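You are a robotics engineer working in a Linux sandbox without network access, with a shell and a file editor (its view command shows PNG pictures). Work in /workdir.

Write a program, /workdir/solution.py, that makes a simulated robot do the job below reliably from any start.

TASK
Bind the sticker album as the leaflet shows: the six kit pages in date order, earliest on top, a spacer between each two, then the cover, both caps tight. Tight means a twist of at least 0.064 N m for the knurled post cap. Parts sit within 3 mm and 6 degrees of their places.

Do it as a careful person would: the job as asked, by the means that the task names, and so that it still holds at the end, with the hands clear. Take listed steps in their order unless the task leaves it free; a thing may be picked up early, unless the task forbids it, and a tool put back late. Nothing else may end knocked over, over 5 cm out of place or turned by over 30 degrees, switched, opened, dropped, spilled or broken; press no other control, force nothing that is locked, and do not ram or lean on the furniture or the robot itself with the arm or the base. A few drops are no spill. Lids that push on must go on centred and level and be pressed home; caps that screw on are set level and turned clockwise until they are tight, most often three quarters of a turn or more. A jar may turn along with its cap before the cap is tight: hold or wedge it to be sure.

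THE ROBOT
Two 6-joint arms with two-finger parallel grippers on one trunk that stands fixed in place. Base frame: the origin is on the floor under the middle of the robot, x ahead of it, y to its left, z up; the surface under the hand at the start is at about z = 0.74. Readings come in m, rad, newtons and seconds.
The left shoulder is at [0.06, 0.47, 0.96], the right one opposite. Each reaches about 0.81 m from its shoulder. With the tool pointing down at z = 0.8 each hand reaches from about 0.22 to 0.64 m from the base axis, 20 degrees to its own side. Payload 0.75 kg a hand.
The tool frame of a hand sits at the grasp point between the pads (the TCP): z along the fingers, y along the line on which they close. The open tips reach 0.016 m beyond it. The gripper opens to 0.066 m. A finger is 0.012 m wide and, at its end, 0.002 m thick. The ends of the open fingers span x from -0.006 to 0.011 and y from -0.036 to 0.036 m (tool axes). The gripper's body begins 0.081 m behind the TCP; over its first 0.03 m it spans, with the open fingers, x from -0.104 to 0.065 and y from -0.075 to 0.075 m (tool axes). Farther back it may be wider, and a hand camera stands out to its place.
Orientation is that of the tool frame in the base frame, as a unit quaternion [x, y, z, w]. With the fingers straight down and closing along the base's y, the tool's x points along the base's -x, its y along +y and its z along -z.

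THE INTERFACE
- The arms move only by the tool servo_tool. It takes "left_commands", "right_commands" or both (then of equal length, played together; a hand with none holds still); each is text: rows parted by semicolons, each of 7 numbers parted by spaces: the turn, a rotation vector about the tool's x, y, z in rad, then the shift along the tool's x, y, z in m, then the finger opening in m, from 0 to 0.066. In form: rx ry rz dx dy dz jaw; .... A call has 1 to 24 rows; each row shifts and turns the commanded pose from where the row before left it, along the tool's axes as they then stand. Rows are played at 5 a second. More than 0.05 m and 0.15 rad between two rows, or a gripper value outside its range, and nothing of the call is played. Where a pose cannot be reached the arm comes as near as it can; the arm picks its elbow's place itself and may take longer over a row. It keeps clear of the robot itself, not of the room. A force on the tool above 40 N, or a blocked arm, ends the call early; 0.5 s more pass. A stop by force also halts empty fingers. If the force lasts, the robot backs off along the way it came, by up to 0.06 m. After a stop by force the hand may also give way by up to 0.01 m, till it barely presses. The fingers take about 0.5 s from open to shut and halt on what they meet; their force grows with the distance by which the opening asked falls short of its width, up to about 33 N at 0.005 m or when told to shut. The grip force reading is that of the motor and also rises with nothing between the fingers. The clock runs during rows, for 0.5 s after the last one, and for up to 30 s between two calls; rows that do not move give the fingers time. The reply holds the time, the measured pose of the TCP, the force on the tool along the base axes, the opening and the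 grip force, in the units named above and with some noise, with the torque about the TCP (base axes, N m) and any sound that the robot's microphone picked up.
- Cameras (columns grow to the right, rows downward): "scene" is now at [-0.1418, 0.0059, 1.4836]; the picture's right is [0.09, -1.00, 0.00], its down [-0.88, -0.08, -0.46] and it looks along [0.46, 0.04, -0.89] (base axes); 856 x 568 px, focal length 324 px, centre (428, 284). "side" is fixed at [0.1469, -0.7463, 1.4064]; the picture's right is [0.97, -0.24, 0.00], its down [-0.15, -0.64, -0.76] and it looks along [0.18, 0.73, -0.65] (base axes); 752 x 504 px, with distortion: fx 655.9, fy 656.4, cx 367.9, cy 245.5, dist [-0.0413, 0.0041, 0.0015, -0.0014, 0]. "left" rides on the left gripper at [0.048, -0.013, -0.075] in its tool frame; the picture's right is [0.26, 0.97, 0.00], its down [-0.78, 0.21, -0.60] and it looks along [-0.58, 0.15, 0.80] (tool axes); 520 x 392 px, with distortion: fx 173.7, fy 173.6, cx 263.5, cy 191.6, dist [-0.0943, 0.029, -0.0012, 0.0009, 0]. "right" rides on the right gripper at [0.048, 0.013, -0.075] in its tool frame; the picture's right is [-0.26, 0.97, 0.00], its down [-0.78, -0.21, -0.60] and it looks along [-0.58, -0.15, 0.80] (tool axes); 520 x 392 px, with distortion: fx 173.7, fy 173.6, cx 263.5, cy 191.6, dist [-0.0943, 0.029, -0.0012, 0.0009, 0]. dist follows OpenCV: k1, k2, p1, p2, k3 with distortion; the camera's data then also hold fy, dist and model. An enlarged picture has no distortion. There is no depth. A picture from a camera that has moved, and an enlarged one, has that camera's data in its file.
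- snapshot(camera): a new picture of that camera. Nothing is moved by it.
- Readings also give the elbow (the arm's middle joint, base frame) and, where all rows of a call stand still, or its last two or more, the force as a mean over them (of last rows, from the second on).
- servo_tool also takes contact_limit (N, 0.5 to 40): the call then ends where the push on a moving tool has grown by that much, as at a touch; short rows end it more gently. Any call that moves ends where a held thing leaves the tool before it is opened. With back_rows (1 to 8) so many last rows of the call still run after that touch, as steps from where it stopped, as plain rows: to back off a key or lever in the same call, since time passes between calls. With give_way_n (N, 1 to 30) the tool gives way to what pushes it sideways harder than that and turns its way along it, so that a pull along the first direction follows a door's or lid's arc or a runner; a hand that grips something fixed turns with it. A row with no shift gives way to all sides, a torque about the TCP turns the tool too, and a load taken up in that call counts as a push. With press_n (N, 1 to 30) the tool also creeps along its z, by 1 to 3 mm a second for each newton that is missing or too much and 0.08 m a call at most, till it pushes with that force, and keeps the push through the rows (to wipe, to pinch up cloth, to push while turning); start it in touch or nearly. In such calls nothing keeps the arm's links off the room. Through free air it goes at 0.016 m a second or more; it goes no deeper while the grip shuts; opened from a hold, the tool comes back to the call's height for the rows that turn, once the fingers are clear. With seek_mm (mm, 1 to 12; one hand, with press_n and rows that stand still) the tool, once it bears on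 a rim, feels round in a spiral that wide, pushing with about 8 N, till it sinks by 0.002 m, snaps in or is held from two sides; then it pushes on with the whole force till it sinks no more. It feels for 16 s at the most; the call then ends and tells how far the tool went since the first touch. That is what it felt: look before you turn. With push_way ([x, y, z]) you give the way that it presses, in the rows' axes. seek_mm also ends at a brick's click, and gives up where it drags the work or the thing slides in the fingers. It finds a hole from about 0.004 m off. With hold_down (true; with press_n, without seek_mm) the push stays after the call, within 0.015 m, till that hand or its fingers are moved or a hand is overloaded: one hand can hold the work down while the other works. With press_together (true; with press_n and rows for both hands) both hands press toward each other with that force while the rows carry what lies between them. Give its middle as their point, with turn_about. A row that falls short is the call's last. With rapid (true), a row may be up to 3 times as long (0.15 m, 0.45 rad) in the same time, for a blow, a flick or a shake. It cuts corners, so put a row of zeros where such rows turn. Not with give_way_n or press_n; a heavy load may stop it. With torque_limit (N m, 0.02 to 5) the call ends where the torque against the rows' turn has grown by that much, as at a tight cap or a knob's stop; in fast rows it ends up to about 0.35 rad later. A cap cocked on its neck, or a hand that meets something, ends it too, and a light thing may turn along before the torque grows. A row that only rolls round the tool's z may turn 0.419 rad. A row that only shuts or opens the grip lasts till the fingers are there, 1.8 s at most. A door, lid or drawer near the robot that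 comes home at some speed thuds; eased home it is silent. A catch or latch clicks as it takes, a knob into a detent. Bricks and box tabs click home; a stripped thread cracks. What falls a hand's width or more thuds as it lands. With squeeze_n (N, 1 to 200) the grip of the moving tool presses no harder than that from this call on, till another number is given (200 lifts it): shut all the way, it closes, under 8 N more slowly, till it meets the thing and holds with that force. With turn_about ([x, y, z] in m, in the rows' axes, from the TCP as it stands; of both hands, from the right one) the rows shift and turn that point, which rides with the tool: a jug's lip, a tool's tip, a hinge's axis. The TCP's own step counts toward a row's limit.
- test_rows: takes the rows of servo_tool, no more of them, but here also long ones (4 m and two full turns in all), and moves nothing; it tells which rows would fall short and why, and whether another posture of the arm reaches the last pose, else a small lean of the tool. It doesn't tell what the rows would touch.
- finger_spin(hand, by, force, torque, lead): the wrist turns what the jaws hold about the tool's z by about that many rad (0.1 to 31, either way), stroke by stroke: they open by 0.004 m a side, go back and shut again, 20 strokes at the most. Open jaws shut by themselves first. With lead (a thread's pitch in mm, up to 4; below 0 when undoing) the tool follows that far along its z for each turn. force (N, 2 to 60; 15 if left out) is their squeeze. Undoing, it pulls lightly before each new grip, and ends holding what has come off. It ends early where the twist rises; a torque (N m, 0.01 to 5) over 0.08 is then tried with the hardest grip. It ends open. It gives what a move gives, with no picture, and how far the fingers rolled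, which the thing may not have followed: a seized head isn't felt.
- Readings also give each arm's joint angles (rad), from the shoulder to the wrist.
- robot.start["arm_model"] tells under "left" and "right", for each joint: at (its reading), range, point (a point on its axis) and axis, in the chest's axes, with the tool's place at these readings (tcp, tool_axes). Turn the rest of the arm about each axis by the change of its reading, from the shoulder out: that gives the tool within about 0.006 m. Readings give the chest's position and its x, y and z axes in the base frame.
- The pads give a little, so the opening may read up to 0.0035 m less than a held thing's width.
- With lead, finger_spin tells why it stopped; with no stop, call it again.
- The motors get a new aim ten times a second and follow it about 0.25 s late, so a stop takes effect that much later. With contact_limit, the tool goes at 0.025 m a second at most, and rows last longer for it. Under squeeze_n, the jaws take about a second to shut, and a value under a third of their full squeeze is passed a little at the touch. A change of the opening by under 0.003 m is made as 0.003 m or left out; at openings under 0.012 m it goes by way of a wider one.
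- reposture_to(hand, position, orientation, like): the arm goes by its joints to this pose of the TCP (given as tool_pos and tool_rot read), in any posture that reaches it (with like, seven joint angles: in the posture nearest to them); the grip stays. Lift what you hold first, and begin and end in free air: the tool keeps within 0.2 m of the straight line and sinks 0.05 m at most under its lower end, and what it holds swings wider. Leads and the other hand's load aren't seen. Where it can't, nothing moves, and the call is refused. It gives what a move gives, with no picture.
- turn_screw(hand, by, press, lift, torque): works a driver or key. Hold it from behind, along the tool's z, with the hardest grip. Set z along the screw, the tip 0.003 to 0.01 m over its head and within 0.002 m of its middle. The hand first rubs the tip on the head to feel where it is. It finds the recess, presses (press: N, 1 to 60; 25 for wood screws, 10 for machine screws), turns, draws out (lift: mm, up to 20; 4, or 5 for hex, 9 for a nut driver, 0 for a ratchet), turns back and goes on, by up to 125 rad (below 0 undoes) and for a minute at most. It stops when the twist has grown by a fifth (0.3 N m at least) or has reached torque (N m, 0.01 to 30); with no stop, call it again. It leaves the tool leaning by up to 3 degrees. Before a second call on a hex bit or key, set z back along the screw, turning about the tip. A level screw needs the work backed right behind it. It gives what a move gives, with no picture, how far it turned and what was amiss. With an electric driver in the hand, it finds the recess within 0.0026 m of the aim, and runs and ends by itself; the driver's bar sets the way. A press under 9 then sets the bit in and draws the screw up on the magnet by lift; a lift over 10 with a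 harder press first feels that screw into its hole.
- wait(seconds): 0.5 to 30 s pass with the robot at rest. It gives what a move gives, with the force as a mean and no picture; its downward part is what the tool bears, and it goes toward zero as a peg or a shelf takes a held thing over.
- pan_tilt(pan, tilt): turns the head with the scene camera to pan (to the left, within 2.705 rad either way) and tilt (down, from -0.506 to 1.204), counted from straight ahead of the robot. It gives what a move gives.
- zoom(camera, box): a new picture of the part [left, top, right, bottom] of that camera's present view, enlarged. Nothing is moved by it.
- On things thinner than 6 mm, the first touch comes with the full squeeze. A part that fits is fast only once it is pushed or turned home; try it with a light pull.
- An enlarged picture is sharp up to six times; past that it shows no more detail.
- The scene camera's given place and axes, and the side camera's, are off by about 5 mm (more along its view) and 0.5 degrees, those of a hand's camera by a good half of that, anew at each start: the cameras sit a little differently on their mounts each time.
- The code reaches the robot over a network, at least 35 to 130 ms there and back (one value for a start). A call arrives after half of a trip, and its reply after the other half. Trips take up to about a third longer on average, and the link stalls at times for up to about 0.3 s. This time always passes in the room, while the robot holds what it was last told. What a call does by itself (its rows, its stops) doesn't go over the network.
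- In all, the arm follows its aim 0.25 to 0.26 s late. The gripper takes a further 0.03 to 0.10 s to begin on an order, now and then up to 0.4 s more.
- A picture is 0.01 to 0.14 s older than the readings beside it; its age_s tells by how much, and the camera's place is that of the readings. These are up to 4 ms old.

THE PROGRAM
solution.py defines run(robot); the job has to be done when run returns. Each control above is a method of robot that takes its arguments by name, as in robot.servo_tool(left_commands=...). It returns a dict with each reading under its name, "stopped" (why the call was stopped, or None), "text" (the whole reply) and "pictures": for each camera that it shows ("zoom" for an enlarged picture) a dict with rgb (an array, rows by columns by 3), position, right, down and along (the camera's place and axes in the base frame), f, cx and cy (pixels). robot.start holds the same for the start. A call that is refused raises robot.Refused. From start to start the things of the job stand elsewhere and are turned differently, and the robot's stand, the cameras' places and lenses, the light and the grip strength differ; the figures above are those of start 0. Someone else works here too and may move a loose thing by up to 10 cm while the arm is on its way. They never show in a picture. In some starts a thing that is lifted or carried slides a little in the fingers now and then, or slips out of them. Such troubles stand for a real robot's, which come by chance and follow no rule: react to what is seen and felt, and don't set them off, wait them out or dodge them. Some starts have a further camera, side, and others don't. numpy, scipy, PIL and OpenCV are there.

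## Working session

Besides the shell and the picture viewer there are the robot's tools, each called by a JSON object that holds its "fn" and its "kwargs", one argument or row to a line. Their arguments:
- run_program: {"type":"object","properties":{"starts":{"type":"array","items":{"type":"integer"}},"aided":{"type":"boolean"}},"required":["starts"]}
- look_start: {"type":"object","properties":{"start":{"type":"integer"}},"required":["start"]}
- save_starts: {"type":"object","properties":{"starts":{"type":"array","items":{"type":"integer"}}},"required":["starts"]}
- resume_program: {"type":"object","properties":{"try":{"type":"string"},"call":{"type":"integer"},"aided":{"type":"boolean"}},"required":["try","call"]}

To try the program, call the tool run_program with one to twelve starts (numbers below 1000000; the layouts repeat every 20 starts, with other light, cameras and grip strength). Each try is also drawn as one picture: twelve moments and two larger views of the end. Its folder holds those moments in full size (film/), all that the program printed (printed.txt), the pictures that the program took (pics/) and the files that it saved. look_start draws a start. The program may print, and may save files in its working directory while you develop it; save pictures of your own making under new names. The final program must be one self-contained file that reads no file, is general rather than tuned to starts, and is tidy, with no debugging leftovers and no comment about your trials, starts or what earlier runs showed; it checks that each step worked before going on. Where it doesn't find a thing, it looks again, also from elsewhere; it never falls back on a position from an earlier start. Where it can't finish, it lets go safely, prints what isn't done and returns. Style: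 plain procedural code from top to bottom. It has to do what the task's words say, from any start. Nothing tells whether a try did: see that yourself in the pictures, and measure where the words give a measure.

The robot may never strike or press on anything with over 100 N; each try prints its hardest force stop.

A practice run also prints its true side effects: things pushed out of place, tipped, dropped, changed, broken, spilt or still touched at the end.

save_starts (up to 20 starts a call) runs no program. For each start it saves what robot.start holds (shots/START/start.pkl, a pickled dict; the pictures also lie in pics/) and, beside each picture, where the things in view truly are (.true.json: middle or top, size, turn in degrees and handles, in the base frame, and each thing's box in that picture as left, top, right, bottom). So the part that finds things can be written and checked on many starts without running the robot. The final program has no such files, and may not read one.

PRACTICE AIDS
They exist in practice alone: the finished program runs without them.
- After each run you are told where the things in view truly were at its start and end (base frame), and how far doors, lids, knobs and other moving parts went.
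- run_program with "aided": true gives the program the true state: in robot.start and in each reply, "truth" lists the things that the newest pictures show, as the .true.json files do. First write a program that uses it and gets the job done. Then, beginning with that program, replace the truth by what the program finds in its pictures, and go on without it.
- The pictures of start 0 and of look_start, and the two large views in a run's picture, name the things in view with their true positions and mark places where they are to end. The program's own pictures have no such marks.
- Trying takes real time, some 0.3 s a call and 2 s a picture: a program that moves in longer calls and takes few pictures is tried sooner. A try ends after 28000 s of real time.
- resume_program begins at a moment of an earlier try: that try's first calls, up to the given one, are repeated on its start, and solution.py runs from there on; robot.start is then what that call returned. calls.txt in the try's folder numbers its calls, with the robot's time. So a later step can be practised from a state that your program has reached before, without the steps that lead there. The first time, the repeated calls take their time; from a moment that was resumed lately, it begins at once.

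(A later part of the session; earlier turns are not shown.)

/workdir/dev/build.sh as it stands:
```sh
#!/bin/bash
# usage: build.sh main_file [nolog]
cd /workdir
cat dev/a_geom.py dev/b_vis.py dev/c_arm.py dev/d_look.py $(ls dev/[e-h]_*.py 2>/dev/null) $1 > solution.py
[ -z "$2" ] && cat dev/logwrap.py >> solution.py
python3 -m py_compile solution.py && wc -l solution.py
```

```bash
cd /workdir && cat dev/g_stack.py dev/h_caps.py dev/main.py dev/logwrap.py
```

```text
# ---------------------------------------------------------------- pages, spacers and cover

SQUEEZE = 14
CARRY_Z = MAT_Z + POST_TOP + 0.022
TIP_CORNERS = np.array([[-0.005, 0, 0], [0.005, 0, 0]])
CLOSE_BOX = {"spacer": (-16, 16, -36, 36), "cover": (-65, 12, -34, 34), "cap": (-16, 16, -16, 16)}
UNITS = np.array([MM] * 3 + [DEG] * 3)


def lowest_tip(tips):
    return apply(tips, TIP_CORNERS)[:, 2].min()


def held_pose(arm):
    return tips_of(arm) @ arm["grip"]


def rise(job, arm, z=CARRY_Z):
    here = tips_of(arm)
    if here[2, 3] < z - 0.005:
        move(job, arm, at_height(here, z), step=0.015)


def go_over(job, arm, tips, opening=OPEN):
    """Clear the way, and bring the open hand over a pose, at a height that passes all on the board."""
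    for other in job["arms"]:
        if other is not arm:
            park(job, other)
    rise(job, arm)
    arm["jaw"] = opening
    move(job, arm, at_height(tips, CARRY_Z + (0.015 if arm["known"] else 0.035)))


def sure_look(job, arm):
    """Look; if the board isn't made out, look again from higher up."""
    for _ in range(3):
        if look(job, arm):
            return
        move(job, arm, raised(tips_of(arm), 0.02))
    raise Unfinished("the %s hand's camera does not find the board" % arm["name"])


def close_views(job, arm, name, T):
    """The last picture of the hand's camera and, for a part with little on it to see, an enlarged one."""
    views = [job["wide"][arm["name"]]]
    if name not in PAGES:
        box = CLOSE_BOX[kind_of(name)]
        points = np.vstack([corners(box, z) for z in (0, OUTLINE[kind_of(name)][4])]) * MM
        views.append(zoom(job, arm["name"], apply(inv(camera_of(arm)) @ T, points)))
    return views


def find_lying(job, arm, name, T, spread):
    """The pose of a part that should lie about at T, seen with the hand's camera, or None."""
    sure_look(job, arm)
    U, share = fit_near(close_views(job, arm, name, T), camera_of(arm), name, T, spread, (inv(T) @ tips_of(arm))[0, 3] * (name in PAGES))
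    print("  lying", name, "%.2f" % share, (gap(U, T) / UNITS).round(1))
    return U if share > 0.6 else None


def check_grip(job, arm):
    """Look, and see how the held part sits in the fingers. Gives how it has shifted, or None if it isn't seen there."""
    look(job, arm)
    name, T = arm["held"], held_pose(arm)
    U, share = fit_near(close_views(job, arm, name, T), camera_of(arm), name, T,
                        (0.004, 0.0003, 0.002, *((0.5 * DEG, DEG) if kind_of(name) == "cap" else (2 * DEG, 6 * DEG)), 0.7 * DEG), inv(arm["grip"])[0, 3])
    print("  grip %.2f" % share, (gap(U, T) / UNITS).round(1))
    if share < 0.55:
        return None
    arm["grip"] = inv(tips_of(arm)) @ U
    return gap(U, T)


def let_go(job, arm):
    arm["held"] = None
    set_jaw(job, arm, min(arm["width"] + 0.014, OPEN))
    rise(job, arm)


def sink(job, arm, tips, step=0.004, slack=0.001):
    """Go down to a pose, and on for as long as friction keeps the hand above it."""
    stop = move(job, arm, tips, step=step)
    extra = 0.0
    for _ in range(3):
        short = tips_of(arm)[2, 3] - tips[2, 3]
        if stop or short < slack or arm["force"][2] > 7:
            break
        extra += short
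        stop = move(job, arm, raised(tips, -extra), step=0.01)
    print("  sunk", (gap(tips_of(arm), tips) / UNITS).round(1), "extra %.1f" % (extra / MM), arm["force"])
    return stop


def grip_pose(job, name, T, grip):
    """The fingertips' pose on a lying part: a little below its underside, or else on what lies under it."""
    tips = T @ grip
    floor = min(floor_under(job, name, T, grip[None])[0], tips[2, 3] + 0.001)
    return tips if kind_of(name) == "cap" else raised(tips, max(tips[2, 3] - 0.004, floor + 0.0003) - lowest_tip(tips))


def take(job, arm, name, T, grip):
    """Pick a part up by its side edges. False if it wasn't there or didn't come up."""
    width = 2 * OUTLINE[kind_of(name)][3] * MM
    go_over(job, arm, T @ grip, min(width + 0.016, OPEN))
    sure_look(job, arm)
    for attempt in range(5):
        tips = T @ grip
        stop = settle(job, arm, raised(tips, tips[2, 3] + (0.013 if attempt == 0 else 0.009) - lowest_tip(tips)))
        T = None if stop else find_lying(job, arm, name, T, (0.004, 0.004, 0.003, 2 * DEG, 2 * DEG, 3 * DEG))
        if T is None:
            break
        if tilt_of(T) < 3 * DEG:
            T = flat(*T[:2, 3], apply(T, (grip[0, 3], 0, 0))[2], yaw_of(T))
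        miss = gap(tips_of(arm), T @ grip)
        print("  over", (miss / UNITS).round(1))
        if np.linalg.norm(miss[:2]) < 0.002 and abs(miss[5]) < 1.5 * DEG:
            break
    else:
        T = None
    if T is None:
        rise(job, arm)
        return False
    tips = grip_pose(job, name, T, grip)
    sink(job, arm, tips)
    set_jaw(job, arm, 0.0, squeeze_n=200 if kind_of(name) == "cap" else SQUEEZE)
    print("  width %.1f" % (arm["width"] / MM))
    if abs(arm["width"] - width + 0.001) > 0.003:
        let_go(job, arm)
        return False
    seen = inv(tips_of(arm)) @ T
    arm["held"], arm["grip"] = name, pose(seen[:3, 3] * (1, 0, 1), (0, rotvec(seen[:3, :3] @ DOWN)[1], 0)) @ pose(turn=DOWN)
    del job["parts"][name]
    if move(job, arm, raised(tips_of(arm), 0.016), step=0.008) or check_grip(job, arm) is None:
        sink(job, arm, raised(tips, 0.002))
        let_go(job, arm)
        return False
    return True


def lowest_point(name):
    return -0.003 if name == "cover" else 0.0


def hover(name):
    """How high a part is lined up over the posts. A cap needs more room: the thread holds it from the first touch."""
    return POST_TOP - lowest_point(name) + (0.0055 if kind_of(name) == "cap" else 0.002)


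def lost(arm):
    return arm["width"] < 2 * OUTLINE[kind_of(arm["held"])][3] * MM - 0.006


def line_up(job, arm, posts):
    """Bring the held part's holes to just over the posts."""
    over = raised(posts, hover(arm["held"]))
    for attempt in range(12):
        tips = over @ inv(arm["grip"])
        if strain(job, arm, tips[None])[0] == np.inf or settle(job, arm, tips, trust=max(1 / (attempt + 2), 0.25)):
            return False
        for looked in (False, True):
            miss = gap(held_pose(arm), over)
            error = np.hypot(abs(miss[0]) + HOLE_Y * abs(miss[5]), miss[1])
            print("  lined", looked, (miss / UNITS).round(1))
            if error > 0.0006 + 0.0001 * attempt or abs(miss[2]) > 0.0015 + 0.0001 * attempt:
                break
            if looked:
                return True
            if check_grip(job, arm) is None:
                return False
    return False


def thread(job, arm, posts):
    """Bring the held part's holes down over the posts, tapping anew while a rim rests on a post's tip."""
    low, is_cap = lowest_point(arm["held"]), kind_of(arm["held"]) == "cap"
    over = at_height(posts, CARRY_Z + 0.004)
    if move(job, arm, at_height(held_pose(arm), over[2, 3]) @ inv(arm["grip"]), over @ inv(arm["grip"])):
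        return False
    if check_grip(job, arm) is None:
        return False
    for tap in range(8):
        if settle(job, arm, raised(posts, hover(arm["held"]) + 0.007) @ inv(arm["grip"]), trust=0.8 if tap == 0 else 0.3):
            return False
        if (tap == 0 and check_grip(job, arm) is None) or not line_up(job, arm, posts):
            return False
        grip = arm["grip"]
        for depth, enough in ((0.0055, 0.002), (0.010, 0.0015)) if is_cap else ((0.0045, 0.0035), (0.0065, 0.0025)):
            move(job, arm, raised(posts, POST_TOP - depth - low) @ inv(grip), step=0.0015)
            hand = gap(held_pose(arm), posts)
            shift = None if lost(arm) else check_grip(job, arm)
            if shift is None:
                return False
            short = held_pose(arm)[2, 3] + low - posts[2, 3] - POST_TOP
            print("TAP", arm["held"], tap, depth, (hand / UNITS).round(1), (gap(held_pose(arm), posts) / UNITS).round(1), arm["force"])
            if short < -enough:
                return True
            if not is_cap and abs(shift[4]) > 1.5 * DEG and short > -0.0015:
                break
    return False


def set_down(job, arm, place):
    """Lower the held part onto a place."""
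    tips = place @ inv(arm["grip"])
    rise(job, arm)
    move(job, arm, at_height(tips, CARRY_Z))
    for clearance in (0.012, 0.006):
        if lost(arm):
            return
        check_grip(job, arm)
        tips = place @ inv(arm["grip"])
        tips = raised(tips, max(MAT_Z + 0.0015 - lowest_tip(tips), 0.001))
        settle(job, arm, raised(tips, clearance))
    sink(job, arm, tips, slack=0.0015)


def carry(job, names, goal):
    """Make one trip with one of these parts. Gives its name if it was let go on the posts."""
    name, arm, T, grip, target, direct = plan_carry(job, names, goal)
    if not take(job, arm, name, T, grip):
        return None
    try:
        threaded = direct and thread(job, arm, at_height(target, MAT_Z))
    except Setback:
        threaded = False
    if not threaded and not lost(arm):
        set_down(job, arm, T if direct else target)
    let_go(job, arm)
    return name if threaded else None


def seated(job, name, goal):
    """Whether the scene camera shows the part at its place in the album."""
    for arm in job["arms"]:
        park(job, arm)
    view = zoom(job, "scene", apply(inv(job["scene"]) @ job["back"], corners((-0.19, 0.08, -0.06, 0.06), 0.01)))
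    T, count, share = fit_flat_part([view], job["scene"], kind_of(name), goal, [0.0007, 0.002, 0.003, 0.03, 0.02, 0.03])
    miss = gap(over_posts(job, T), inv(job["back"]) @ goal)
    print("SEATED", name, count, "%.2f" % share, (miss / UNITS).round(1))
    return share > 0.5 and abs(miss[1]) < 0.0025 and abs(miss[2]) < 0.002 and abs(miss[5]) < 4 * DEG


def press_down(job, name, goal):
    """Push a part that hangs on the posts down to its place, with the shut fingertips between the posts."""
    level = goal @ flat(-0.005, 0, 0.001 if name in PAGES else 0.003)
    poses = np.array([level @ pose(turn=leaning(0, pitch * DEG)) @ flat(-0.005, 0, 0) for pitch in range(24, 49, 3)])
    arm = min(job["arms"], key=lambda arm: strain(job, arm, poses).min())
    tips = poses[strain(job, arm, poses).argmin()]
    go_over(job, arm, tips, 0.0)
    sure_look(job, arm)
    settle(job, arm, at_height(tips, MAT_Z + POST_TOP + 0.008))
    sure_look(job, arm)
    sink(job, arm, raised(tips, -0.002), step=0.003)
    rise(job, arm)

# ---------------------------------------------------------------- the caps

CAP_OPENING = 0.030
CAP_SEAT, THREAD_LEAD, THREAD_TURNS = 32 * MM, 0.8 * MM, 4
SHORT_STROKE = 30 * DEG
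PRESS = 4.5                      # N, down on a cap while it is turned
TIGHT = 0.064                    # N m


def plan_strokes(job, cap):
    """Choose how a hand swings round a cap's axis: (arm, grip, the heading at which a stroke ends, its greatest angle)."""
    yaws = np.arange(95, -96, -5) * DEG
    options = []
    for arm in job["arms"]:
        for pitch in np.arange(0, 49, 4) * DEG:
            poses = np.array([flat(*cap[:3, 3], yaw) @ cap_grip(pitch) for yaw in yaws])
            cost = strain(job, arm, poses)
            for first in range(len(yaws)):
                for last in range(first + 6, min(first + 31, len(yaws))):
                    worst = cost[first:last + 1].max()
                    options.append((30 / (last - first) + worst / 3 + pitch, arm, pitch, first, last, worst))
    cost, arm, pitch, first, last, worst = min(options, key=lambda option: option[0])
    if cost == np.inf:
        raise Unfinished("no hand can turn the cap")
    print("STROKES", arm["name"], "pitch %.0f from %.0f to %.0f worst %.1f" % (pitch / DEG, yaws[first] / DEG, yaws[last] / DEG, worst))
    return arm, cap_grip(pitch), yaws[last], yaws[first] - yaws[last]


def cap_height(job, arm, cap):
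    """How high the underside of the cap on a post stands above the board, seen with the hand's camera, or None."""
    look(job, arm)
    camera = camera_of(arm)
    T = flat(*cap[:3, 3], np.arctan2(*(cap[:3, 3] - camera[:3, 3])[1::-1]))
    U, share = fit_near(close_views(job, arm, "cap", T), camera, "cap", T, (0.001, 0.0012, 0.004, DEG, DEG, 0.1 * DEG))
    print("  cap %.2f" % share, (gap(U, at_height(T, MAT_Z)) / UNITS).round(2))
    return U[2, 3] - MAT_Z if share > 0.5 else None


def arc(arm, cap, grip, first, last):
    """Joint angles that swing the hand round the cap's axis from one heading to another."""
    path = [arm["q"]]
    for yaw in np.linspace(first, last, int(abs(last - first) / (7.5 * DEG)) + 2):
        path.append(joints_at(arm, flat(*cap[:3, 3], yaw) @ grip, path[-1]))
    return path[1:]


def report(what, arm, T):
    print("  " + what, (gap(tips_of(arm), T) / UNITS).round(1), arm["force"], arm["torque"], "%.1f" % (arm["width"] / MM))


def swing_open(job, arm, cap, grip, first, last):
    """Open the hand, swing it round the cap, and learn the joints' lag from where it ends."""
    arm["jaw"] = CAP_OPENING
    path = arc(arm, cap, grip, first, last)
    if not follow(job, arm, path[1:], grip_first=True):
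        arm["lag"] = arm["lag"] + 0.3 * np.clip(arm["q"] - path[-1], -0.02, 0.02) * (1 + np.outer([-1, 1], arm["way"])) / 2
    report("open", arm, flat(*cap[:3, 3], last) @ grip)


def stroke(job, arm, cap, first, last):
    """Grip the cap and turn it clockwise. Gives the twist that is felt at the end, with the wrist's friction in it.

    The hand presses toward the album's middle all the while, which keeps the album down between its stops.
    """
    arm["jaw"] = 0.0
    send(job, arm, [arm["aim"]], squeeze_n=200)
    if abs(arm["width"] - 2 * CAP_RADIUS + 0.001) > 0.003:
        raise Setback("the fingers missed the cap")
    held = inv(flat(*cap[:3, 3], first)) @ tips_of(arm)
    held[1, 3] = 0
    path = arc(arm, cap, held, first, last)
    toward = apply(job["back"], (-0.018, 0.005, 0)) - cap[:3, 3] - (0, 0, CAP_HEIGHT / 2)
    push = PRESS * toward / -toward[2]
    follow(job, arm, path, push)
    twist = arm["torque"][2]
    report("turned", arm, flat(*cap[:3, 3], last) @ held)
    follow(job, arm, path[-1:], 0.4 * push)
    return twist


def screw_down(job, seat):
    """Turn the cap that sits on a post until it is tight. False if there is none.

    Even the hardest grip slips on the cap long before its thread strips, so it is turned till the twist has grown
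    and stays; near the thread's end the strokes are short, since the fingers creep off a cap on which they slip.
    """
    cap = raised(seat, THREAD_TURNS * THREAD_LEAD)
    arm, grip, end, longest = plan_strokes(job, cap)
    start = flat(*cap[:3, 3], end + longest) @ grip
    go_over(job, arm, start, CAP_OPENING)
    for clearance in (0.012, 0.0):
        sure_look(job, arm)
        settle(job, arm, raised(start, clearance))
    if not (cap_height(job, arm, cap) or cap_height(job, arm, cap)):
        rise(job, arm)
        return False
    swing_open(job, arm, cap, grip, end + longest, end)
    turned, twists, grown = 0.0, [], np.zeros(2)
    while turned < 2 * np.pi * THREAD_TURNS + SHORT_STROKE or grown.mean() < TIGHT:
        if turned > 2 * np.pi * (THREAD_TURNS + 1):
            raise Unfinished("a cap does not get tight")
        angle = np.clip(2 * np.pi * THREAD_TURNS - 0.5 * SHORT_STROKE - turned, SHORT_STROKE, longest)
        swing_open(job, arm, cap, grip, end, end + angle)
        if len(twists) % 4 == 0:
            look(job, arm)
        twists.append(stroke(job, arm, cap, end + angle, end))
        turned += angle
        grown = np.array(twists[-2:]) - np.median(twists[:9])
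        print("stroke %.2f turns" % (turned / 2 / np.pi), grown)
        cap = raised(seat, THREAD_LEAD * max(THREAD_TURNS - turned / 2 / np.pi, 0))
        if turned > 2 * np.pi * 3.9:
            snapshot(job, arm["name"])
    swing_open(job, arm, cap, grip, end, end + longest)
    height = cap_height(job, arm, cap)
    rise(job, arm)
    if height and abs(height - CAP_SEAT) > 0.0018:
        raise Unfinished("a cap has not gone down to its seat")
    return True


# ---------------------------------------------------------------- the job

def steps(job):
    """(part, place) in order: the pages from the latest to the earliest, a spacer between each two, cover and caps."""
    levels = []
    for number, name in enumerate(sorted(PAGES, key=lambda name: PAGES[name][0], reverse=True)):
        levels += [(name, 3 + 4 * number), ("spacer", 4 + 4 * number)]
    levels[-1] = ("cover", 3 + 4 * len(PAGES))
    return ([(name, raised(job["back"], level * MM)) for name, level in levels]
            + [("cap", job["back"] @ flat(0, y, CAP_SEAT)) for y in (HOLE_Y, -HOLE_Y)])


def finish(job, name, goal):
    """See that a part which was let go on the posts is down, or for a cap tight. False if it isn't there."""
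    if kind_of(name) == "cap":
        return screw_down(job, goal)
    if not seated(job, name, goal):
        press_down(job, name, goal)
        return seated(job, name, goal)
    return True


def bind(job, wanted, goal):
    """Bring one part to its place on the posts, starting afresh from a look at the board after any other trip."""
    for _ in range(8):
        names = [name for name in job["parts"] if name.split()[0] == wanted]
        try:
            name = names and carry(job, names, goal)
            if name and finish(job, name, goal):
                job["bound"][wanted if wanted in PAGES else "%s bound %d" % (wanted, len(job["bound"]))] = goal
                return
        except Setback as trouble:
            print("Trying again:", trouble)
            clear_hands(job)
        survey(job)
    raise Unfinished("the %s could not be put on the posts" % wanted)


def clear_hands(job):
    for arm in job["arms"]:
        if arm["held"] or not arm["parked"]:
            let_go(job, arm)
        park(job, arm)


def run(robot):
    np.set_printoptions(suppress=True, precision=2, linewidth=200)
    start = robot.start
    job = {"robot": robot, "arms": [make_arm(start, name) for name in ("left", "right")], "bound": {}, "parts": {}, "risers": [],
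           "wide": {name: view_of(start["pictures"][name]) for name in ("left", "right")}}
    try:
        for arm in job["arms"]:
            park(job, arm)
            find_fingertips(job, arm)
        survey(job, find_board(job))
        for name, goal in steps(job):
            bind(job, name, goal)
        print("Done", seated(job, "cover", steps(job)[-3][1]))
    except Unfinished as trouble:
        print("Not done:", trouble)
    clear_hands(job)


class _Log:
    def __init__(s, robot):
        s.r = robot; s.start = robot.start; s.Refused = robot.Refused; s.log = []; s.n = 0; s.t = 0
    def __getattr__(s, name):
        f = getattr(s.r, name)
        def g(**kw):
            s.n += 1
            r = f(**kw)
            s.t = r.get('time', s.t)
            s.truth = r.get('truth')
            s.log.append((s.n, name, kw, {k: v for k, v in r.items() if k != 'pictures'}))
            return r
        return g
    def save(s):
        import pickle
        pickle.dump(({k: v for k, v in s.start.items() if k != 'pictures'}, s.log), open('log.pkl', 'wb'))


_run, _print = run, print


def run(robot):
    global print
    import traceback, time
    t0 = time.time()
    w = _Log(robot)
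    out = open('debug.txt', 'w')
    def print(*a, **k):
        if a and not str(a[0]).startswith('    '):
            out.write('%4d ' % w.n if not str(a[0]).startswith(('PLAN', 'STROKES')) else '%4d [%.0f s, real %.0f] ' % (w.n, w.t, time.time() - t0))
        _print(*a, **k, file=out, flush=True)
        if a and str(a[0]).startswith(('Not', 'Done', 'left', 'right', '!')) and 'tips' not in a:
            _print(w.n, *a, **k)
    try:
        _run(w)
    except Exception:
        _print(traceback.format_exc()[-700:])
    finally:
        out.write('END sim %.0f real %.0f' % (w.t, time.time() - t0))
        out.close()
        w.save()
```

```bash
cd /workdir && dev/build.sh dev/main.py && python -c "import ast;ast.parse(open('solution.py').read())" && wc -l solution.py
```

```text
1498 solution.py
1498 solution.py
```

{"fn": "run_program", "kwargs": {
  "starts": [6,0],
  "aided": true
}}

```text
start 6: the program ran to its end; ended at 370 s after 273 calls; force stops 0; side effects: none; picture: runs/021_start6/film.png
truly, at the start (base frame, m): green winter kit page middle [0.441, 0.15, 0.759], turned -90.0 degrees; spacer strip middle [0.29, 0.23, 0.758], turned -90.0 degrees; purple moon kit page middle [0.441, -0.29, 0.759], turned -90.0 degrees; spacer strip middle [0.29, 0.14, 0.758], turned -90.0 degrees; orange pumpkin kit page middle [0.441, -0.026, 0.759], turned -90.0 degrees; spacer strip middle [0.29, 0.05, 0.758], turned -90.0 degrees; brown acorn kit page middle [0.441, 0.238, 0.759], turned -90.0 degrees; spacer strip middle [0.29, -0.28, 0.758], turned -90.0 degrees; blue school kit page middle [0.441, -0.378, 0.759], turned -90.0 degrees; spacer strip middle [0.29, -0.37, 0.758], turned -90.0 degrees; red apple kit page middle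 [0.441, 0.062, 0.759], turned -90.0 degrees; album front cover middle [0.447, -0.202, 0.757], turned -90.0 degrees; knurled post cap middle [0.285, -0.079, 0.756], turned 90.0 degrees; knurled post cap middle [0.285, -0.149, 0.756], turned 90.0 degrees; album board middle [0.39, -0.07, 0.748], turned -90.0 degrees; album back cover middle [0.44, -0.114, 0.769], turned -90.0 degrees
truly, at the end (base frame, m): green winter kit page middle [0.44, -0.114, 0.754], turned -90.0 degrees; spacer strip middle [0.29, 0.23, 0.758], turned -90.0 degrees; purple moon kit page middle [0.442, -0.114, 0.758], turned -90.0 degrees; spacer strip middle [0.29, 0.14, 0.758], turned -90.0 degrees; orange pumpkin kit page middle [0.441, -0.114, 0.762], turned -90.0 degrees; spacer strip middle [0.518, -0.115, 0.755], turned -90.0 degrees; brown acorn kit page middle [0.441, -0.114, 0.767], turned -91.0 degrees; spacer strip middle [0.52, -0.114, 0.759], turned -90.0 degrees; blue school kit page middle [0.441, -0.378, 0.759], turned -90.0 degrees; spacer strip middle [0.519, -0.114, 0.763], turned -90.0 degrees; red apple kit page middle [0.441, 0.062, 0.759], turned -90.0 degrees; album front cover middle [0.447, -0.202, 0.757], turned -90.0 degrees; knurled post cap middle [0.285, -0.079, 0.756], turned 90.0 degrees; knurled post cap middle [0.285, -0.149, 0.756], turned 90.0 degrees
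271 Not done: the right hand's camera does not find the board

start 0: the program ran to its end; ended at 1333 s after 910 calls; force stops 0; side effects: none; picture: runs/021_start0/film.png
truly, at the start (base frame, m): green winter kit page middle [0.441, 0.2, 0.759], turned -90.0 degrees; spacer strip middle [0.29, 0.28, 0.758], turned -90.0 degrees; purple moon kit page middle [0.441, -0.24, 0.759], turned -90.0 degrees; spacer strip middle [0.29, 0.19, 0.758], turned -90.0 degrees; orange pumpkin kit page middle [0.441, 0.024, 0.759], turned -90.0 degrees; spacer strip middle [0.29, 0.1, 0.758], turned -90.0 degrees; brown acorn kit page middle [0.441, 0.288, 0.759], turned -90.0 degrees; spacer strip middle [0.29, -0.23, 0.758], turned -90.0 degrees; blue school kit page middle [0.441, -0.328, 0.759], turned -90.0 degrees; spacer strip middle [0.29, -0.32, 0.758], turned -90.0 degrees; red apple kit page middle [0.441, 0.112, 0.759], turned -90.0 degrees; album front cover middle [0.447, -0.152, 0.757], turned -90.0 degrees; knurled post cap middle [0.285, -0.029, 0.756], turned 90.0 degrees; knurled post cap middle [0.285, -0.099, 0.756], turned 90.0 degrees; album back cover middle [0.44, -0.064, 0.769], turned -90.0 degrees; album board middle [0.39, -0.02, 0.748], turned -90.0 degrees
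truly, at the end (base frame, m): green winter kit page middle [0.436, -0.064, 0.754], turned -91.0 degrees; spacer strip middle [0.514, -0.066, 0.771], turned -91.0 degrees; purple moon kit page middle [0.436, -0.065, 0.758], turned -91.0 degrees; spacer strip middle [0.514, -0.066, 0.767], turned -91.0 degrees; orange pumpkin kit page middle [0.436, -0.065, 0.762], turned -91.0 degrees; spacer strip middle [0.514, -0.066, 0.763], turned -91.0 degrees; brown acorn kit page middle [0.436, -0.065, 0.766], turned -91.0 degrees; spacer strip middle [0.514, -0.066, 0.754], turned -91.0 degrees; blue school kit page middle [0.436, -0.065, 0.77], turned -91.0 degrees; spacer strip middle [0.514, -0.066, 0.759], turned -91.0 degrees; red apple kit page middle [0.436, -0.065, 0.775], turned -91.0 degrees; album front cover middle [0.442, -0.065, 0.777], turned -91.0 degrees; knurled post cap middle [0.514, -0.047, 0.788], turned 44.0 degrees; knurled post cap middle [0.514, -0.085, 0.788], turned 44.0 degrees
910 Done False
```

View /workdir/runs/021_start0/film.png

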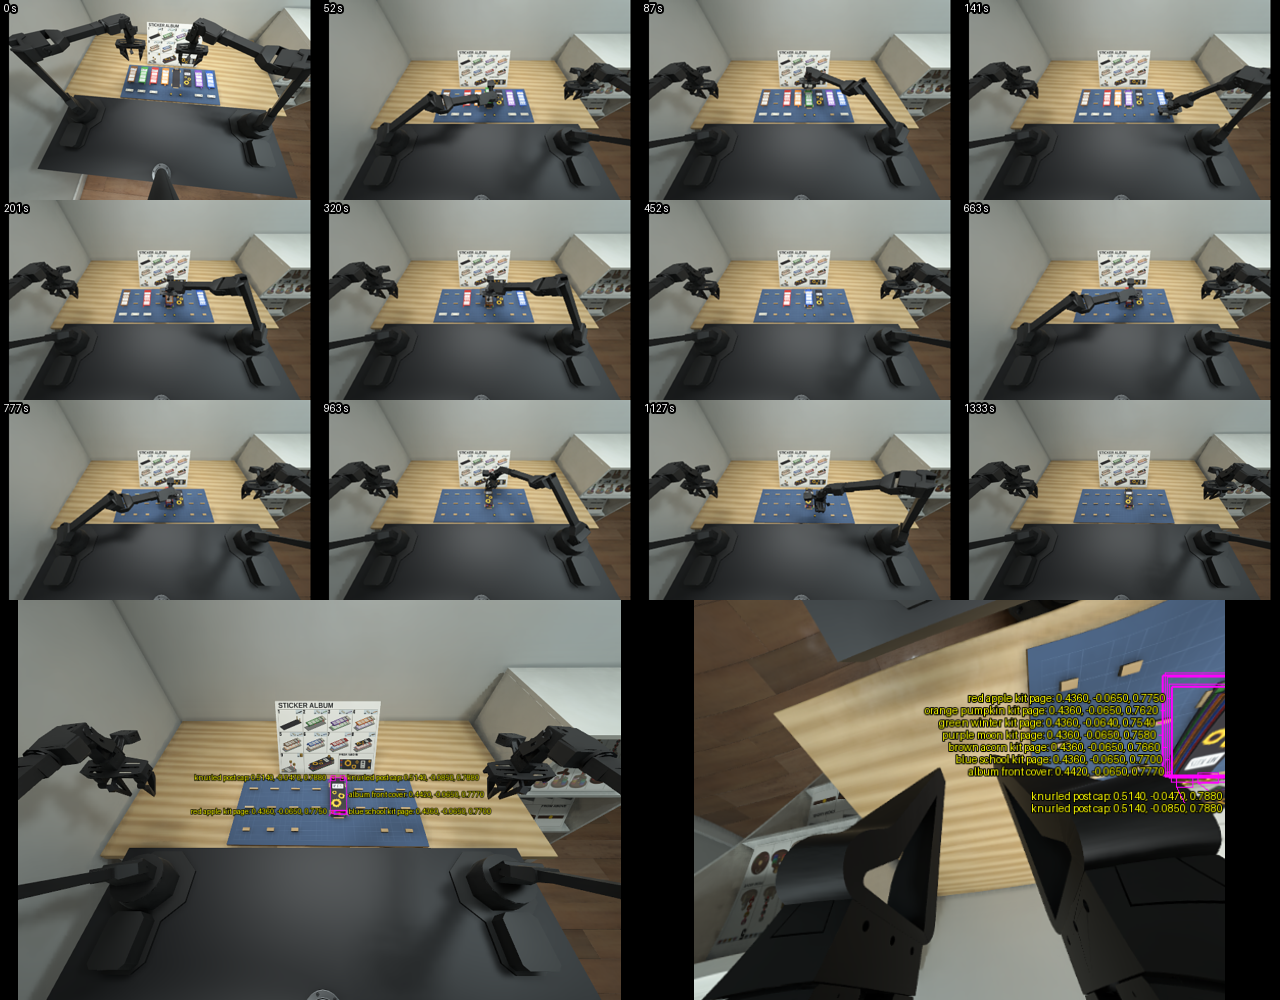

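```bash
cd /workdir && grep -n "PLAN\|SEATED\|TAP\|STROKES\|Trying\|stopped" runs/021_start0/debug.txt | cut -c1-220; echo; tail -30 runs/021_start6/debug.txt | cut -c1-250
```

```text
6:  12 [11 s, real 29] PLAN green left cost 12.6 x -115 pitch 33 direct yaws -0 -0
36:  38 TAP green 0 0.0045 [ 0.4 -0.4 35.4 -0.1 -0.2 -0. ] [-0.1 -0.6 36.3 -0.  -0.5 -0. ] [ 0.2 -1.5  0.5]
37:  42 SEATED green 54 1.00 [ 0.   0.4 -0.1  0.1  0.   1. ]
38:  42 [64 s, real 119] PLAN spacer 4 right cost 1.4 x 0 pitch 12 direct yaws -0 -0
60:  67 TAP spacer 4 0 0.0045 [ 0.9  0.3 34.4  0.1 -0.  -0.1] [ 1.   1.2 34.   0.2 -0.4  0.1] [1.9 0.9 1.5]
61:  71 SEATED spacer 4 36 0.90 [ 0.   1.1  0.9  0.2 -0.2 -0.1]
62:  71 [97 s, real 202] PLAN purple right cost 0.3 x -70 pitch 9 direct yaws -0 -0
90:  93 TAP purple 0 0.0045 [-0.2  0.5 35.5  0.1  0.   0.3] [-0.1  1.1 38.1  0.1 -2.2  0.3] [-0.1 -0.7  1.3]
93:  95 TAP purple 0 0.0065 [-0.   0.2 35.2 -0.  -2.2  0.3] [-0.4  0.6 35.   0.1 -2.2  0.3] [1.3 0.3 1.6]
94:  99 SEATED purple 54 1.00 [0.  0.8 1.2 0.3 0.  0.4]
95:  99 [133 s, real 285] PLAN spacer 3 right cost 4.0 x 0 pitch 12 direct yaws -0 -0
121: 128 TAP spacer 3 0 0.0045 [-0.2 -1.1 32.8 -0.2  0.3 -0.1] [-0.1 -0.3 32.1 -0.2 -0.1 -0.1] [-5.7 -5.   0.7]
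122: 132 SEATED spacer 3 32 0.80 [ 0.  -0.6  0.7 -0.5 -0.7 -0.4]
123: 132 [170 s, real 372] PLAN orange right cost 2.1 x -85 pitch 24 direct yaws -0 -0
143: 149 TAP orange 0 0.0045 [-0.2 -0.8 35.8 -0.1  0.1  0.1] [ 0.6  0.7 40.1  0.4 -2.5  0.1] [-1.5 -2.   1.6]
154: 158 TAP orange 1 0.0045 [ 0.   0.1 35.2 -0.2  0.1  0. ] [-0.1  0.5 34.8 -0.1  0.   0. ] [ 0.1 -0.5  0. ]
155: 162 SEATED orange 51 0.94 [ 0.  -0.3  0.1  0.3 -0.   0.1]
156: 162 [212 s, real 446] PLAN spacer 2 right cost 4.1 x 0 pitch 18 direct yaws -0 -0
195: 204 TAP spacer 2 0 0.0045 [-0.5  0.5 35.5 -0.1 -0.1 -0. ] [-0.6  1.  34.8 -0.2 -0.2  0. ] [1.7 1.3 1.6]
196: 208 SEATED spacer 2 34 0.85 [ 0.  -0.   0.8 -0.5 -0.3 -0.1]
197: 208 [264 s, real 539] PLAN brown left cost 9.5 x -70 pitch 15 (array([0.13, 0.04, 0.01]), 0)
214: 228 [291 s, real 585] PLAN brown right cost 1.9 x -85 pitch 24 direct yaws 0 -0
237: 248 TAP brown 0 0.0045 [-0.5 -0.5 35.7 -0.3 -0.2  0. ] [-0.9  0.4 39.   0.1 -2.6  0.2] [-0.9 -2.7  1.8]
251: 258 TAP brown 1 0.0045 [ 0.3 -0.1 35.  -0.2 -0.1  0. ] [-0.3  0.4 34.3 -0.2 -0.1  0.1] [0.4 0.3 1.5]
252: 262 SEATED brown 54 1.00 [ 0.  -0.6  0.2  0.2 -0.1 -0.2]
253: 262 [344 s, real 670] PLAN spacer 0 left cost 11.6 x 0 pitch 9 (array([-0.1 ,  0.12,  0.01]), 0)
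273: 289 [372 s, real 734] PLAN spacer 0 right cost 4.1 x 0 pitch 18 direct yaws -0 -0
303: 322 TAP spacer 0 0 0.0045 [-0.2  0.1 35.1  0.  -0.1  0.2] [-0.4  0.7 34.7 -0.1 -0.1  0.1] [0.4 0.5 1.3]
304: 326 SEATED spacer 0 36 0.90 [ 0.   0.2  0.4 -0.4 -0.2 -0.1]
305: 326 [421 s, real 825] PLAN blue right cost 0.2 x -70 pitch 9 direct yaws -0 -0
330: 346 TAP blue 0 0.0045 [-0.6 -0.6 35.2 -0.2  0.3 -0.1] [-1.1 -0.1 35.6 -0.2 -0.5 -0.1] [-0.5 -1.   1.5]
331: 350 SEATED blue 54 1.00 [-0.  -0.6 -0.3  0.2 -0.1 -0.2]
332: 350 [452 s, real 898] PLAN spacer 1 left cost 11.8 x 0 pitch 6 (array([-0.1 ,  0.12,  0.01]), 0)
349: 374 [478 s, real 964] PLAN spacer 0 right cost 4.5 x 0 pitch 18 direct yaws -1 -0
383: 410 TAP spacer 0 0 0.0045 [-0.1  0.1 35.4 -0.1 -0.1  0.2] [-0.2  0.4 34.8 -0.2 -0.2  0.1] [2.1 0.3 1.2]
384: 414 SEATED spacer 0 35 0.88 [ 0.  -0.   0.4 -0.4 -0.3 -0.1]
385: 414 [532 s, real 1082] PLAN red left cost 6.5 x -100 pitch 30 direct yaws -0 -0
407: 433 TAP red 0 0.0045 [-0.6 -1.3 39.8 -0.1 -0.3 -0.1] [-1.  -1.5 40.1 -0.  -0.3 -0. ] [1.  0.5 0.9]
410: 435 TAP red 0 0.0065 [-1.9 -1.2 32.3 -0.1  0.1 -0.1] [-2.3 -1.3 39.9  0.1 -3.8 -0.1] [-2.8  6.5  1.7]
419: 448 [577 s, real 1207] PLAN red left cost 6.5 x -100 pitch 30 direct yaws -0 -0
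444: 470 TAP red 0 0.0045 [ 1.6 -1.5 39.7 -0.3 -0.6  0. ] [ 1.5 -1.6 40.2 -0.2 -0.7  0. ] [0.4 0.1 2.1]
447: 472 TAP red 0 0.0065 [ 1.  -0.9 35.6 -0.1 -0.5 -0. ] [ 0.8 -0.9 39.7 -0.1 -2.7  0.1] [ 0.9 -1.5  2. ]
456: 485 [634 s, real 1332] PLAN red left cost 6.4 x -100 pitch 30 direct yaws -1 -0
488: 518 [686 s, real 1437] PLAN red left cost 6.5 x -100 pitch 30 direct yaws -1 -0
513: 540 TAP red 0 0.0045 [-0.1 -0.7 38.1 -0.4 -0.1  0.2] [-0.3 -1.  39.7 -0.4 -0.9  0.2] [-1.2  4.   0.6]
516: 542 TAP red 0 0.0065 [-0.  -0.8 36.2 -0.3 -0.8 -0.1] [-0.4 -1.1 39.2 -0.4 -2.3 -0.2] [-2.5  3.9  1.4]
525: 556 [745 s, real 1569] PLAN red left cost 6.5 x -100 pitch 30 direct yaws -1 -0
561: 584 TAP red 0 0.0045 [ 1.2 -1.8 40.  -0.3 -0.4  0. ] [ 1.  -2.  40.2 -0.1 -0.5 -0. ] [-2.8  7.4  1.9]
564: 586 TAP red 0 0.0065 [-0.3  0.5 31.7  0.2 -0.2  0. ] [-0.6 -0.  37.6 -0.2 -3.3 -0.1] [ 1.5 -1.5  0.9]
573: 599 [810 s, real 1712] PLAN red left cost 6.5 x -100 pitch 30 direct yaws -1 -0
607: 627 TAP red 0 0.0045 [-1.3 -3.2 38.2 -0.6  0.1 -0.4] [-1.5 -3.3 40.3 -0.4 -0.8 -0.3] [-3.4  7.8  2. ]
610: 629 TAP red 0 0.0065 [ 0.3  0.6 34.7  0.2 -0.9  0. ] [-0.1  0.2 37.2  0.2 -2.2 -0.1] [ 2.2 -3.5  0.9]
611: 633 SEATED red 54 1.00 [ 0.   0.1  0.4  0.1 -0.1  0. ]
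612: 633 [866 s, real 1813] PLAN cover right cost 0.3 x -65 pitch 9 direct yaws -0 -0
636: 659 TAP cover 0 0.0045 [ 1.2  1.6 41.9  0.5 -0.3 -0.3] [ 0.9  2.2 42.5  0.4 -1.2 -0.5] [-2.4 -4.   2.5]
639: 662 TAP cover 0 0.0065 [ 1.   1.5 39.3  0.2 -1.2  0. ] [ 0.8  1.9 42.5  0.2 -4.3 -0. ] [-0.6 -0.2  2.9]
654: 676 TAP cover 1 0.0045 [-0.1 -0.8 37.6 -0.2  0.1 -0.1] [-0.1 -0.4 38.6 -0.2 -0.8 -0. ] [-0.9 -1.6  0.4]
655: 680 SEATED cover 28 1.00 [ 0.  -0.6  0.1  0.1  0.4  0. ]
656: 680 [916 s, real 1948] PLAN cap 1 right cost 1.0 x 2 pitch 18 direct yaws 90 45
679: 706 TAP cap 1 0 0.0055 [-0.1  0.  35.3 -0.  -0.  -0. ] [-0.5  0.4 35.3 -0.   0.   0. ] [-0.1 -1.3  1.8]
680: 708 [948 s, real 2026] STROKES right pitch 32 from 95 to -10 worst 0.5
741: 791 [1125 s, real 3285] PLAN cap 0 right cost 0.5 x 1 pitch 12 direct yaws 90 45
769: 822 TAP cap 0 0 0.0055 [-0.  -0.4 35.7 -0.2 -0.1 -0.1] [-0.3  0.3 35.1 -0.2  0.1 -0.1] [ 0.7 -0.6  4.5]
770: 824 [1162 s, real 3382] STROKES right pitch 20 from 95 to -20 worst 0.4
831: 910 SEATED cover 28 1.00 [ 0.  -2.5 -5.  -0.6  0.  -1. ]

 241     cover [ 128.9 -132.     8. ] [-0.  0.  0.]; 241     spacer 0 [-99.8 300.    8. ] [ 0. -0. -0.]; 241     spacer 1 [-99.8 210.1   8. ] [ 0. -0.  0.]; 241     spacer 2 [228.7 -31.9   7.7] [-0.9  0.   5.6]; 241     spacer 3 [227.8 -16.    6.8] [
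 241 [319 s, real 623] PLAN brown right cost 0.5 x -70 pitch 12 direct yaws 0 0
 243   look right 0.77 False 0 (0, [(133, 122), (103, 84)]) moved [ 0.3 -0.  -0.1  0.   0.1  0.1] sd [0.09 0.05 0.06 0.02 0.07 0.01]
 245   look right 0.75 False 0 (0, [(77, 62), (62, 51)]) moved [ 0.1  0.3  0.3  0.  -0.  -0. ] sd [0.04 0.04 0.04 0.02 0.06 0.02]
 245   lying brown 1.00 [-0.  -0.   0.2  0.1 -0.3  0.1]
 245   over [-0.6  0.9 14.3  0.1 -0.1  0.1]
 246   sunk [-1.3  1.1 -0.2  0.1  0.1  0. ] extra 0.0 [1.3 1.2 1.2]
 247   width 55.3
 249   look right 0.49 False 0 (0, [(35, 31), (29, 17)]) moved [-0.2 -0.2 -0.8  0.1 -0.   0.1] sd [0.07 0.08 0.08 0.05 0.09 0.05]
 249   grip 0.98 [ 0.1  0.2  0.8 -0.1 -0.5  0.2]
 251   look right 0.72 False 0 (0, [(92, 80), (66, 52)]) moved [ 0.1  0.2  0.1 -0.  -0.1 -0. ] sd [0.11 0.12 0.06 0.02 0.09 0.02]
 251   grip 0.98 [ 0.  0. -0. -0.  0.  0.]
 253   look right 0.68 False 0 (0, [(70, 65), (59, 44)]) moved [ 0.1 -0.2  0.  -0.   0.  -0. ] sd [0.1  0.12 0.07 0.02 0.11 0.02]
 253   grip 0.98 [ 0. -0. -0. -0.  0. -0.]
 254   lined False [-0.6  0.4 -1.4  0.   0.3  0.1]
 255   lined False [-0.4  0.4  0.2  0.  -0.2  0.1]
 256   look right 0.63 False 0 (0, [(66, 49), (54, 38)]) moved [-0.4  0.1 -0.  -0.  -0.  -0. ] sd [0.1  0.13 0.07 0.03 0.12 0.03]
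 256   grip 0.98 [ 0.   0.   0.2  0.  -0.1  0. ]
 256   lined True [-1.   0.6  0.5  0.1 -0.3  0.2]
 257   lined False [ 0.4  0.5  1.  -0.1  0.2 -0.1]
 258   look right 0.67 False 0 (0, [(66, 52), (55, 41)]) moved [ 0.5 -0.   0.   0.  -0.   0. ] sd [0.1  0.13 0.07 0.03 0.12 0.02]
 258   grip 0.98 [-0. -0.  0.  0. -0. -0.]
 258   lined True [ 0.2  0.7  1.1 -0.1  0.1 -0. ]
 260   look right 0.55 False 0 (0, [(63, 44), (54, 33)]) moved [-0.1 -0.3  0.2  0.  -0.   0. ] sd [0.1  0.14 0.08 0.03 0.14 0.03]
 260   grip 0.98 [ 0.  0. -0.  0. -0.  0.]
 260 TAP brown 0 0.0045 [-0.5 -0.3 35.5 -0.2  0.2  0.1] [-0.9 -0.  35.5 -0.2  0.1  0.1] [-0.4  1.   1.5]
 264 SEATED brown 54 1.00 [ 0.  -0.9  0.6  0.1 -0.1 -0.6]
 264 [358 s, real 685] PLAN spacer 2 right cost 4.6 x 0 pitch 36 direct yaws 6 0
 271 Not done: the right hand's camera does not find the board
END sim 370 real 701
```

```bash
cd /workdir; sed -n '680,840p' runs/021_start0/debug.txt | grep -v "look\| open" | cut -c1-200; tail -1 runs/021_start0/debug.txt
```

```text
 708 [948 s, real 2026] STROKES right pitch 32 from 95 to -10 worst 0.5
 715   cap 0.81 [-0.25 -0.12 35.44 -0.13 -0.14 -0.  ]
 720   turned [-0.5 -2.4 -0.1  0.1  0.7 -0.5] [ 3.  -0.6  4.5] [ 0.14 -0.06  0.11] 14.8
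 721 stroke 0.29 turns [0.]
 724   turned [-0.  -3.6 -0.3 -0.1  0.5 -0.5] [ 2.6 -0.2  5.5] [ 0.05 -0.03  0.05] 14.8
 725 stroke 0.58 turns [ 0.03 -0.03]
 728   turned [-0.3 -3.4 -0.2  0.   0.8 -0.8] [ 2.5 -0.4  5.4] [ 0.15 -0.01  0.06] 14.8
 729 stroke 0.88 turns [-0.01  0.  ]
 732   turned [-0.5 -3.8 -0.   0.   0.6 -0.7] [3.4 0.  5.9] [ 0.17 -0.01  0.1 ] 14.8
 733 stroke 1.17 turns [-0.02  0.02]
 737   turned [-0.6 -4.1 -0.5 -0.4  0.8 -0.7] [ 1.3 -2.   6.1] [ 0.12 -0.04  0.04] 14.8
 738 stroke 1.46 turns [ 0.04 -0.02]
 741   turned [-0.8 -5.1 -0.6 -0.2  0.8 -1. ] [ 1.5 -2.5  5.8] [ 0.18 -0.05  0.02] 14.8
 742 stroke 1.75 turns [-0.01 -0.04]
 745   turned [-0.7 -5.7 -0.2 -0.1  0.6 -1.1] [ 0.4 -2.8  6.5] [ 0.18 -0.04  0.03] 14.8
 746 stroke 2.04 turns [-0.03 -0.02]
 749   turned [-0.4 -5.6 -0.9 -0.5  1.  -1.2] [-1.8 -2.7  6. ] [0.04 0.05 0.08] 14.8
 750 stroke 2.33 turns [-0.03  0.03]
 754   turned [-0.1 -5.1 -0.8 -0.2  0.7 -1.1] [-0.5 -3.1  5.8] [0.16 0.01 0.05] 14.8
 755 stroke 2.62 turns [0.03 0.  ]
 758   turned [ 0.  -5.3 -0.6 -0.4  0.9 -1.1] [ 0.2 -3.   6.5] [ 0.15 -0.05  0.  ] 14.8
 759 stroke 2.92 turns [ 0.   -0.05]
 762   turned [ 0.3 -5.1 -0.9 -0.3  1.  -1. ] [-0.3 -3.3  6.9] [ 0.15 -0.12  0.03] 14.8
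 763 stroke 3.21 turns [-0.05 -0.02]
 766   turned [ 0.  -5.5 -0.8 -0.3  1.  -1.3] [-0.6 -3.   7.5] [ 0.18 -0.05  0.02] 14.8
 767 stroke 3.50 turns [-0.02 -0.03]
 771   turned [ 0.1 -5.4 -0.5 -0.3  0.9 -0.8] [ 0.1 -3.5  8.7] [ 0.11 -0.03  0.01] 14.8
 772 stroke 3.79 turns [-0.03 -0.04]
 775   turned [-0.3 -6.2 -1.5 -0.7  1.1 -0.6] [-1.6 -5.4  6.2] [ 0.05 -0.04  0.12] 14.8
 776 stroke 3.96 turns [-0.04  0.07]
 780   turned [-2.2 -5.7 -1.8 -0.7  1.4 -0.9] [-4.1 -6.7  7.7] [ 0.16 -0.01  0.18] 14.8
 781 stroke 4.04 turns [0.07 0.13]
 785   turned [-1.2 -5.7 -1.6 -0.7  1.1 -0.2] [-3.  -5.8  7.7] [ 0.07 -0.05  0.17] 14.8
 786 stroke 4.12 turns [0.13 0.12]
 790   cap 0.84 [-2.32 -3.87 31.81 -0.12 -0.15 -0.  ]
 791 [1125 s, real 3285] PLAN cap 0 right cost 0.5 x 1 pitch 12 direct yaws 90 45
 796   lying cap 0 1.00 [0.2 1.4 0.2 0.  0.  0. ]
 796   over [ 0.5 -3.7 14.6  0.   0.3 -0.3]
 799   lying cap 0 1.00 [-0.  -0.2 -0.2  0.   0.  -0. ]
 799   over [-0.6  1.   9.4 -0.2  0.1  0.4]
 800   sunk [-0.1  0.8  0.4 -0.   0.2  0.1] extra 0.0 [0.1 1.  1.8]
 801   width 14.8
 804   grip 0.92 [-0.  -0.6  0.2 -0.  -0.  -0. ]
 807   grip 0.92 [-0.1 -0.1  0.  -0.1 -0.1  0. ]
 810   grip 0.86 [-0.  -0.1  0.  -0.1 -0.   0. ]
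 811   lined False [-0.4 -1.2  0.4 -0.2  0.3 -0.2]
 812   lined False [-1.8 -0.7 -0.2  0.  -0.1  0.2]
 813   lined False [-0.7 -1.8 -2.3 -0.1  0.3 -0.1]
 814   lined False [-1.1 -0.6  0.1 -0.1  0.1  0. ]
 815   lined False [-0.5 -1.2 -0.  -0.2  0.3  0.1]
 816   lined False [-1.2  0.6  0.1  0.2 -0.1  0.2]
 817   lined False [-0.9 -0.2  0.4 -0.2 -0.1 -0. ]
 819   grip 0.92 [ 0.1  0.1 -0.1 -0.  -0.   0. ]
 819   lined True [-1.   0.4 -0.4 -0.2 -0.   0. ]
 822   grip 0.89 [ 0.1  0.1 -0.3 -0.   0.1 -0. ]
 822 TAP cap 0 0 0.0055 [-0.  -0.4 35.7 -0.2 -0.1 -0.1] [-0.3  0.3 35.1 -0.2  0.1 -0.1] [ 0.7 -0.6  4.5]
 824 [1162 s, real 3382] STROKES right pitch 20 from 95 to -20 worst 0.4
 831   cap 0.95 [-0.13  0.19 35.75 -0.03 -0.07  0.  ]
 836   turned [-3.5 -2.4 -0.6  0.4  1.3 -0.3] [ -8.7 -13.1   9.9] [0.   0.04 0.05] 14.8
 837 stroke 0.32 turns [0.]
 840   turned [-3.1 -2.3 -0.5  0.1  1.4 -0.3] [-10.4 -14.5  10.3] [0.02 0.08 0.05] 14.8
 841 stroke 0.64 turns [0. 0.]
 844   turned [-3.7 -1.1 -0.6  0.4  1.3 -0.3] [ -9.2 -13.1   9.4] [ 0.02 -0.08  0.05] 14.8
 845 stroke 0.96 turns [0. 0.]
 848   turned [-3.4 -1.1 -0.3  0.3  1.4 -0.3] [-10.6 -15.4  11.1] [0.02 0.01 0.07] 14.8
 849 stroke 1.28 turns [0.   0.02]
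 853   turned [-4.  -1.5 -0.4  0.3  1.4 -0.6] [-11.4 -14.4  10.9] [-0.01  0.05  0.05] 14.8
 854 stroke 1.60 turns [0.02 0.  ]
 857   turned [-3.6 -1.3 -0.6  0.5  1.5 -0.2] [-10.1 -14.1  11.5] [-0.02  0.    0.05] 14.8
 858 stroke 1.92 turns [0. 0.]
 861   turned [-4.  -0.9 -0.4  0.6  1.3 -0.3] [-12.4 -15.8  12.1] [0.   0.04 0.05] 14.4
 862 stroke 2.24 turns [0. 0.]
 865   turned [-4.4 -1.  -0.5  0.5  1.6 -0.5] [-10.2 -13.8  11.7] [-0.05  0.03  0.03] 15.2
 866 stroke 2.56 turns [ 0.   -0.02]
 870   turned [-3.4 -1.2 -0.6  0.5  1.1 -0.5] [-10.3 -13.6  11.7] [-0.03  0.01  0.03] 14.4
 871 stroke 2.88 turns [-0.02 -0.02]
 874   turned [-4.2 -0.8 -0.5  0.6  1.5 -0.3] [-10.  -14.4  11.6] [-0.03  0.02  0.02] 14.8
 875 stroke 3.19 turns [-0.02 -0.03]
 878   turned [-4.1 -0.6 -0.4  0.6  1.4 -0.3] [-10.3 -14.   11.6] [-0.01  0.01  0.01] 14.8
 879 stroke 3.51 turns [-0.03 -0.04]
 882   turned [-4.1 -0.7 -0.6  0.7  1.3 -0.4] [ -7.9 -14.   11.6] [0.04 0.   0.04] 14.8
 883 stroke 3.83 turns [-0.04 -0.01]
 887   turned [-2.8  0.7 -0.4  0.7  1.2 -0.3] [ -4.6 -10.3   7.7] [ 0.01 -0.06  0.09] 14.8
 888 stroke 3.96 turns [-0.01  0.04]
 892   turned [-1.5  0.  -0.8  0.7  0.9 -0.1] [ -5.3 -10.8   8.5] [0.   0.01 0.13] 14.8
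 893 stroke 4.04 turns [0.04 0.08]
 897   turned [-0.9 -0.4 -1.2  0.4  0.9 -0.5] [ -5.1 -11.9   8.3] [-0.04  0.04  0.04] 14.4
 898 stroke 4.12 turns [ 0.08 -0.01]
 902   turned [-1.7  0.  -1.   0.7  0.8 -0.2] [-4.1 -9.8  8.4] [0.02 0.   0.19] 14.8
 903 stroke 4.21 turns [-0.01  0.14]
 907   cap 1.00 [-0.63  0.45 32.17  0.01  0.05 -0.  ]
 910 SEATED cover 28 1.00 [ 0.  -2.5 -5.  -0.6  0.  -1. ]
 910 Done False
END sim 1333 real 4521
END sim 1333 real 4521
```

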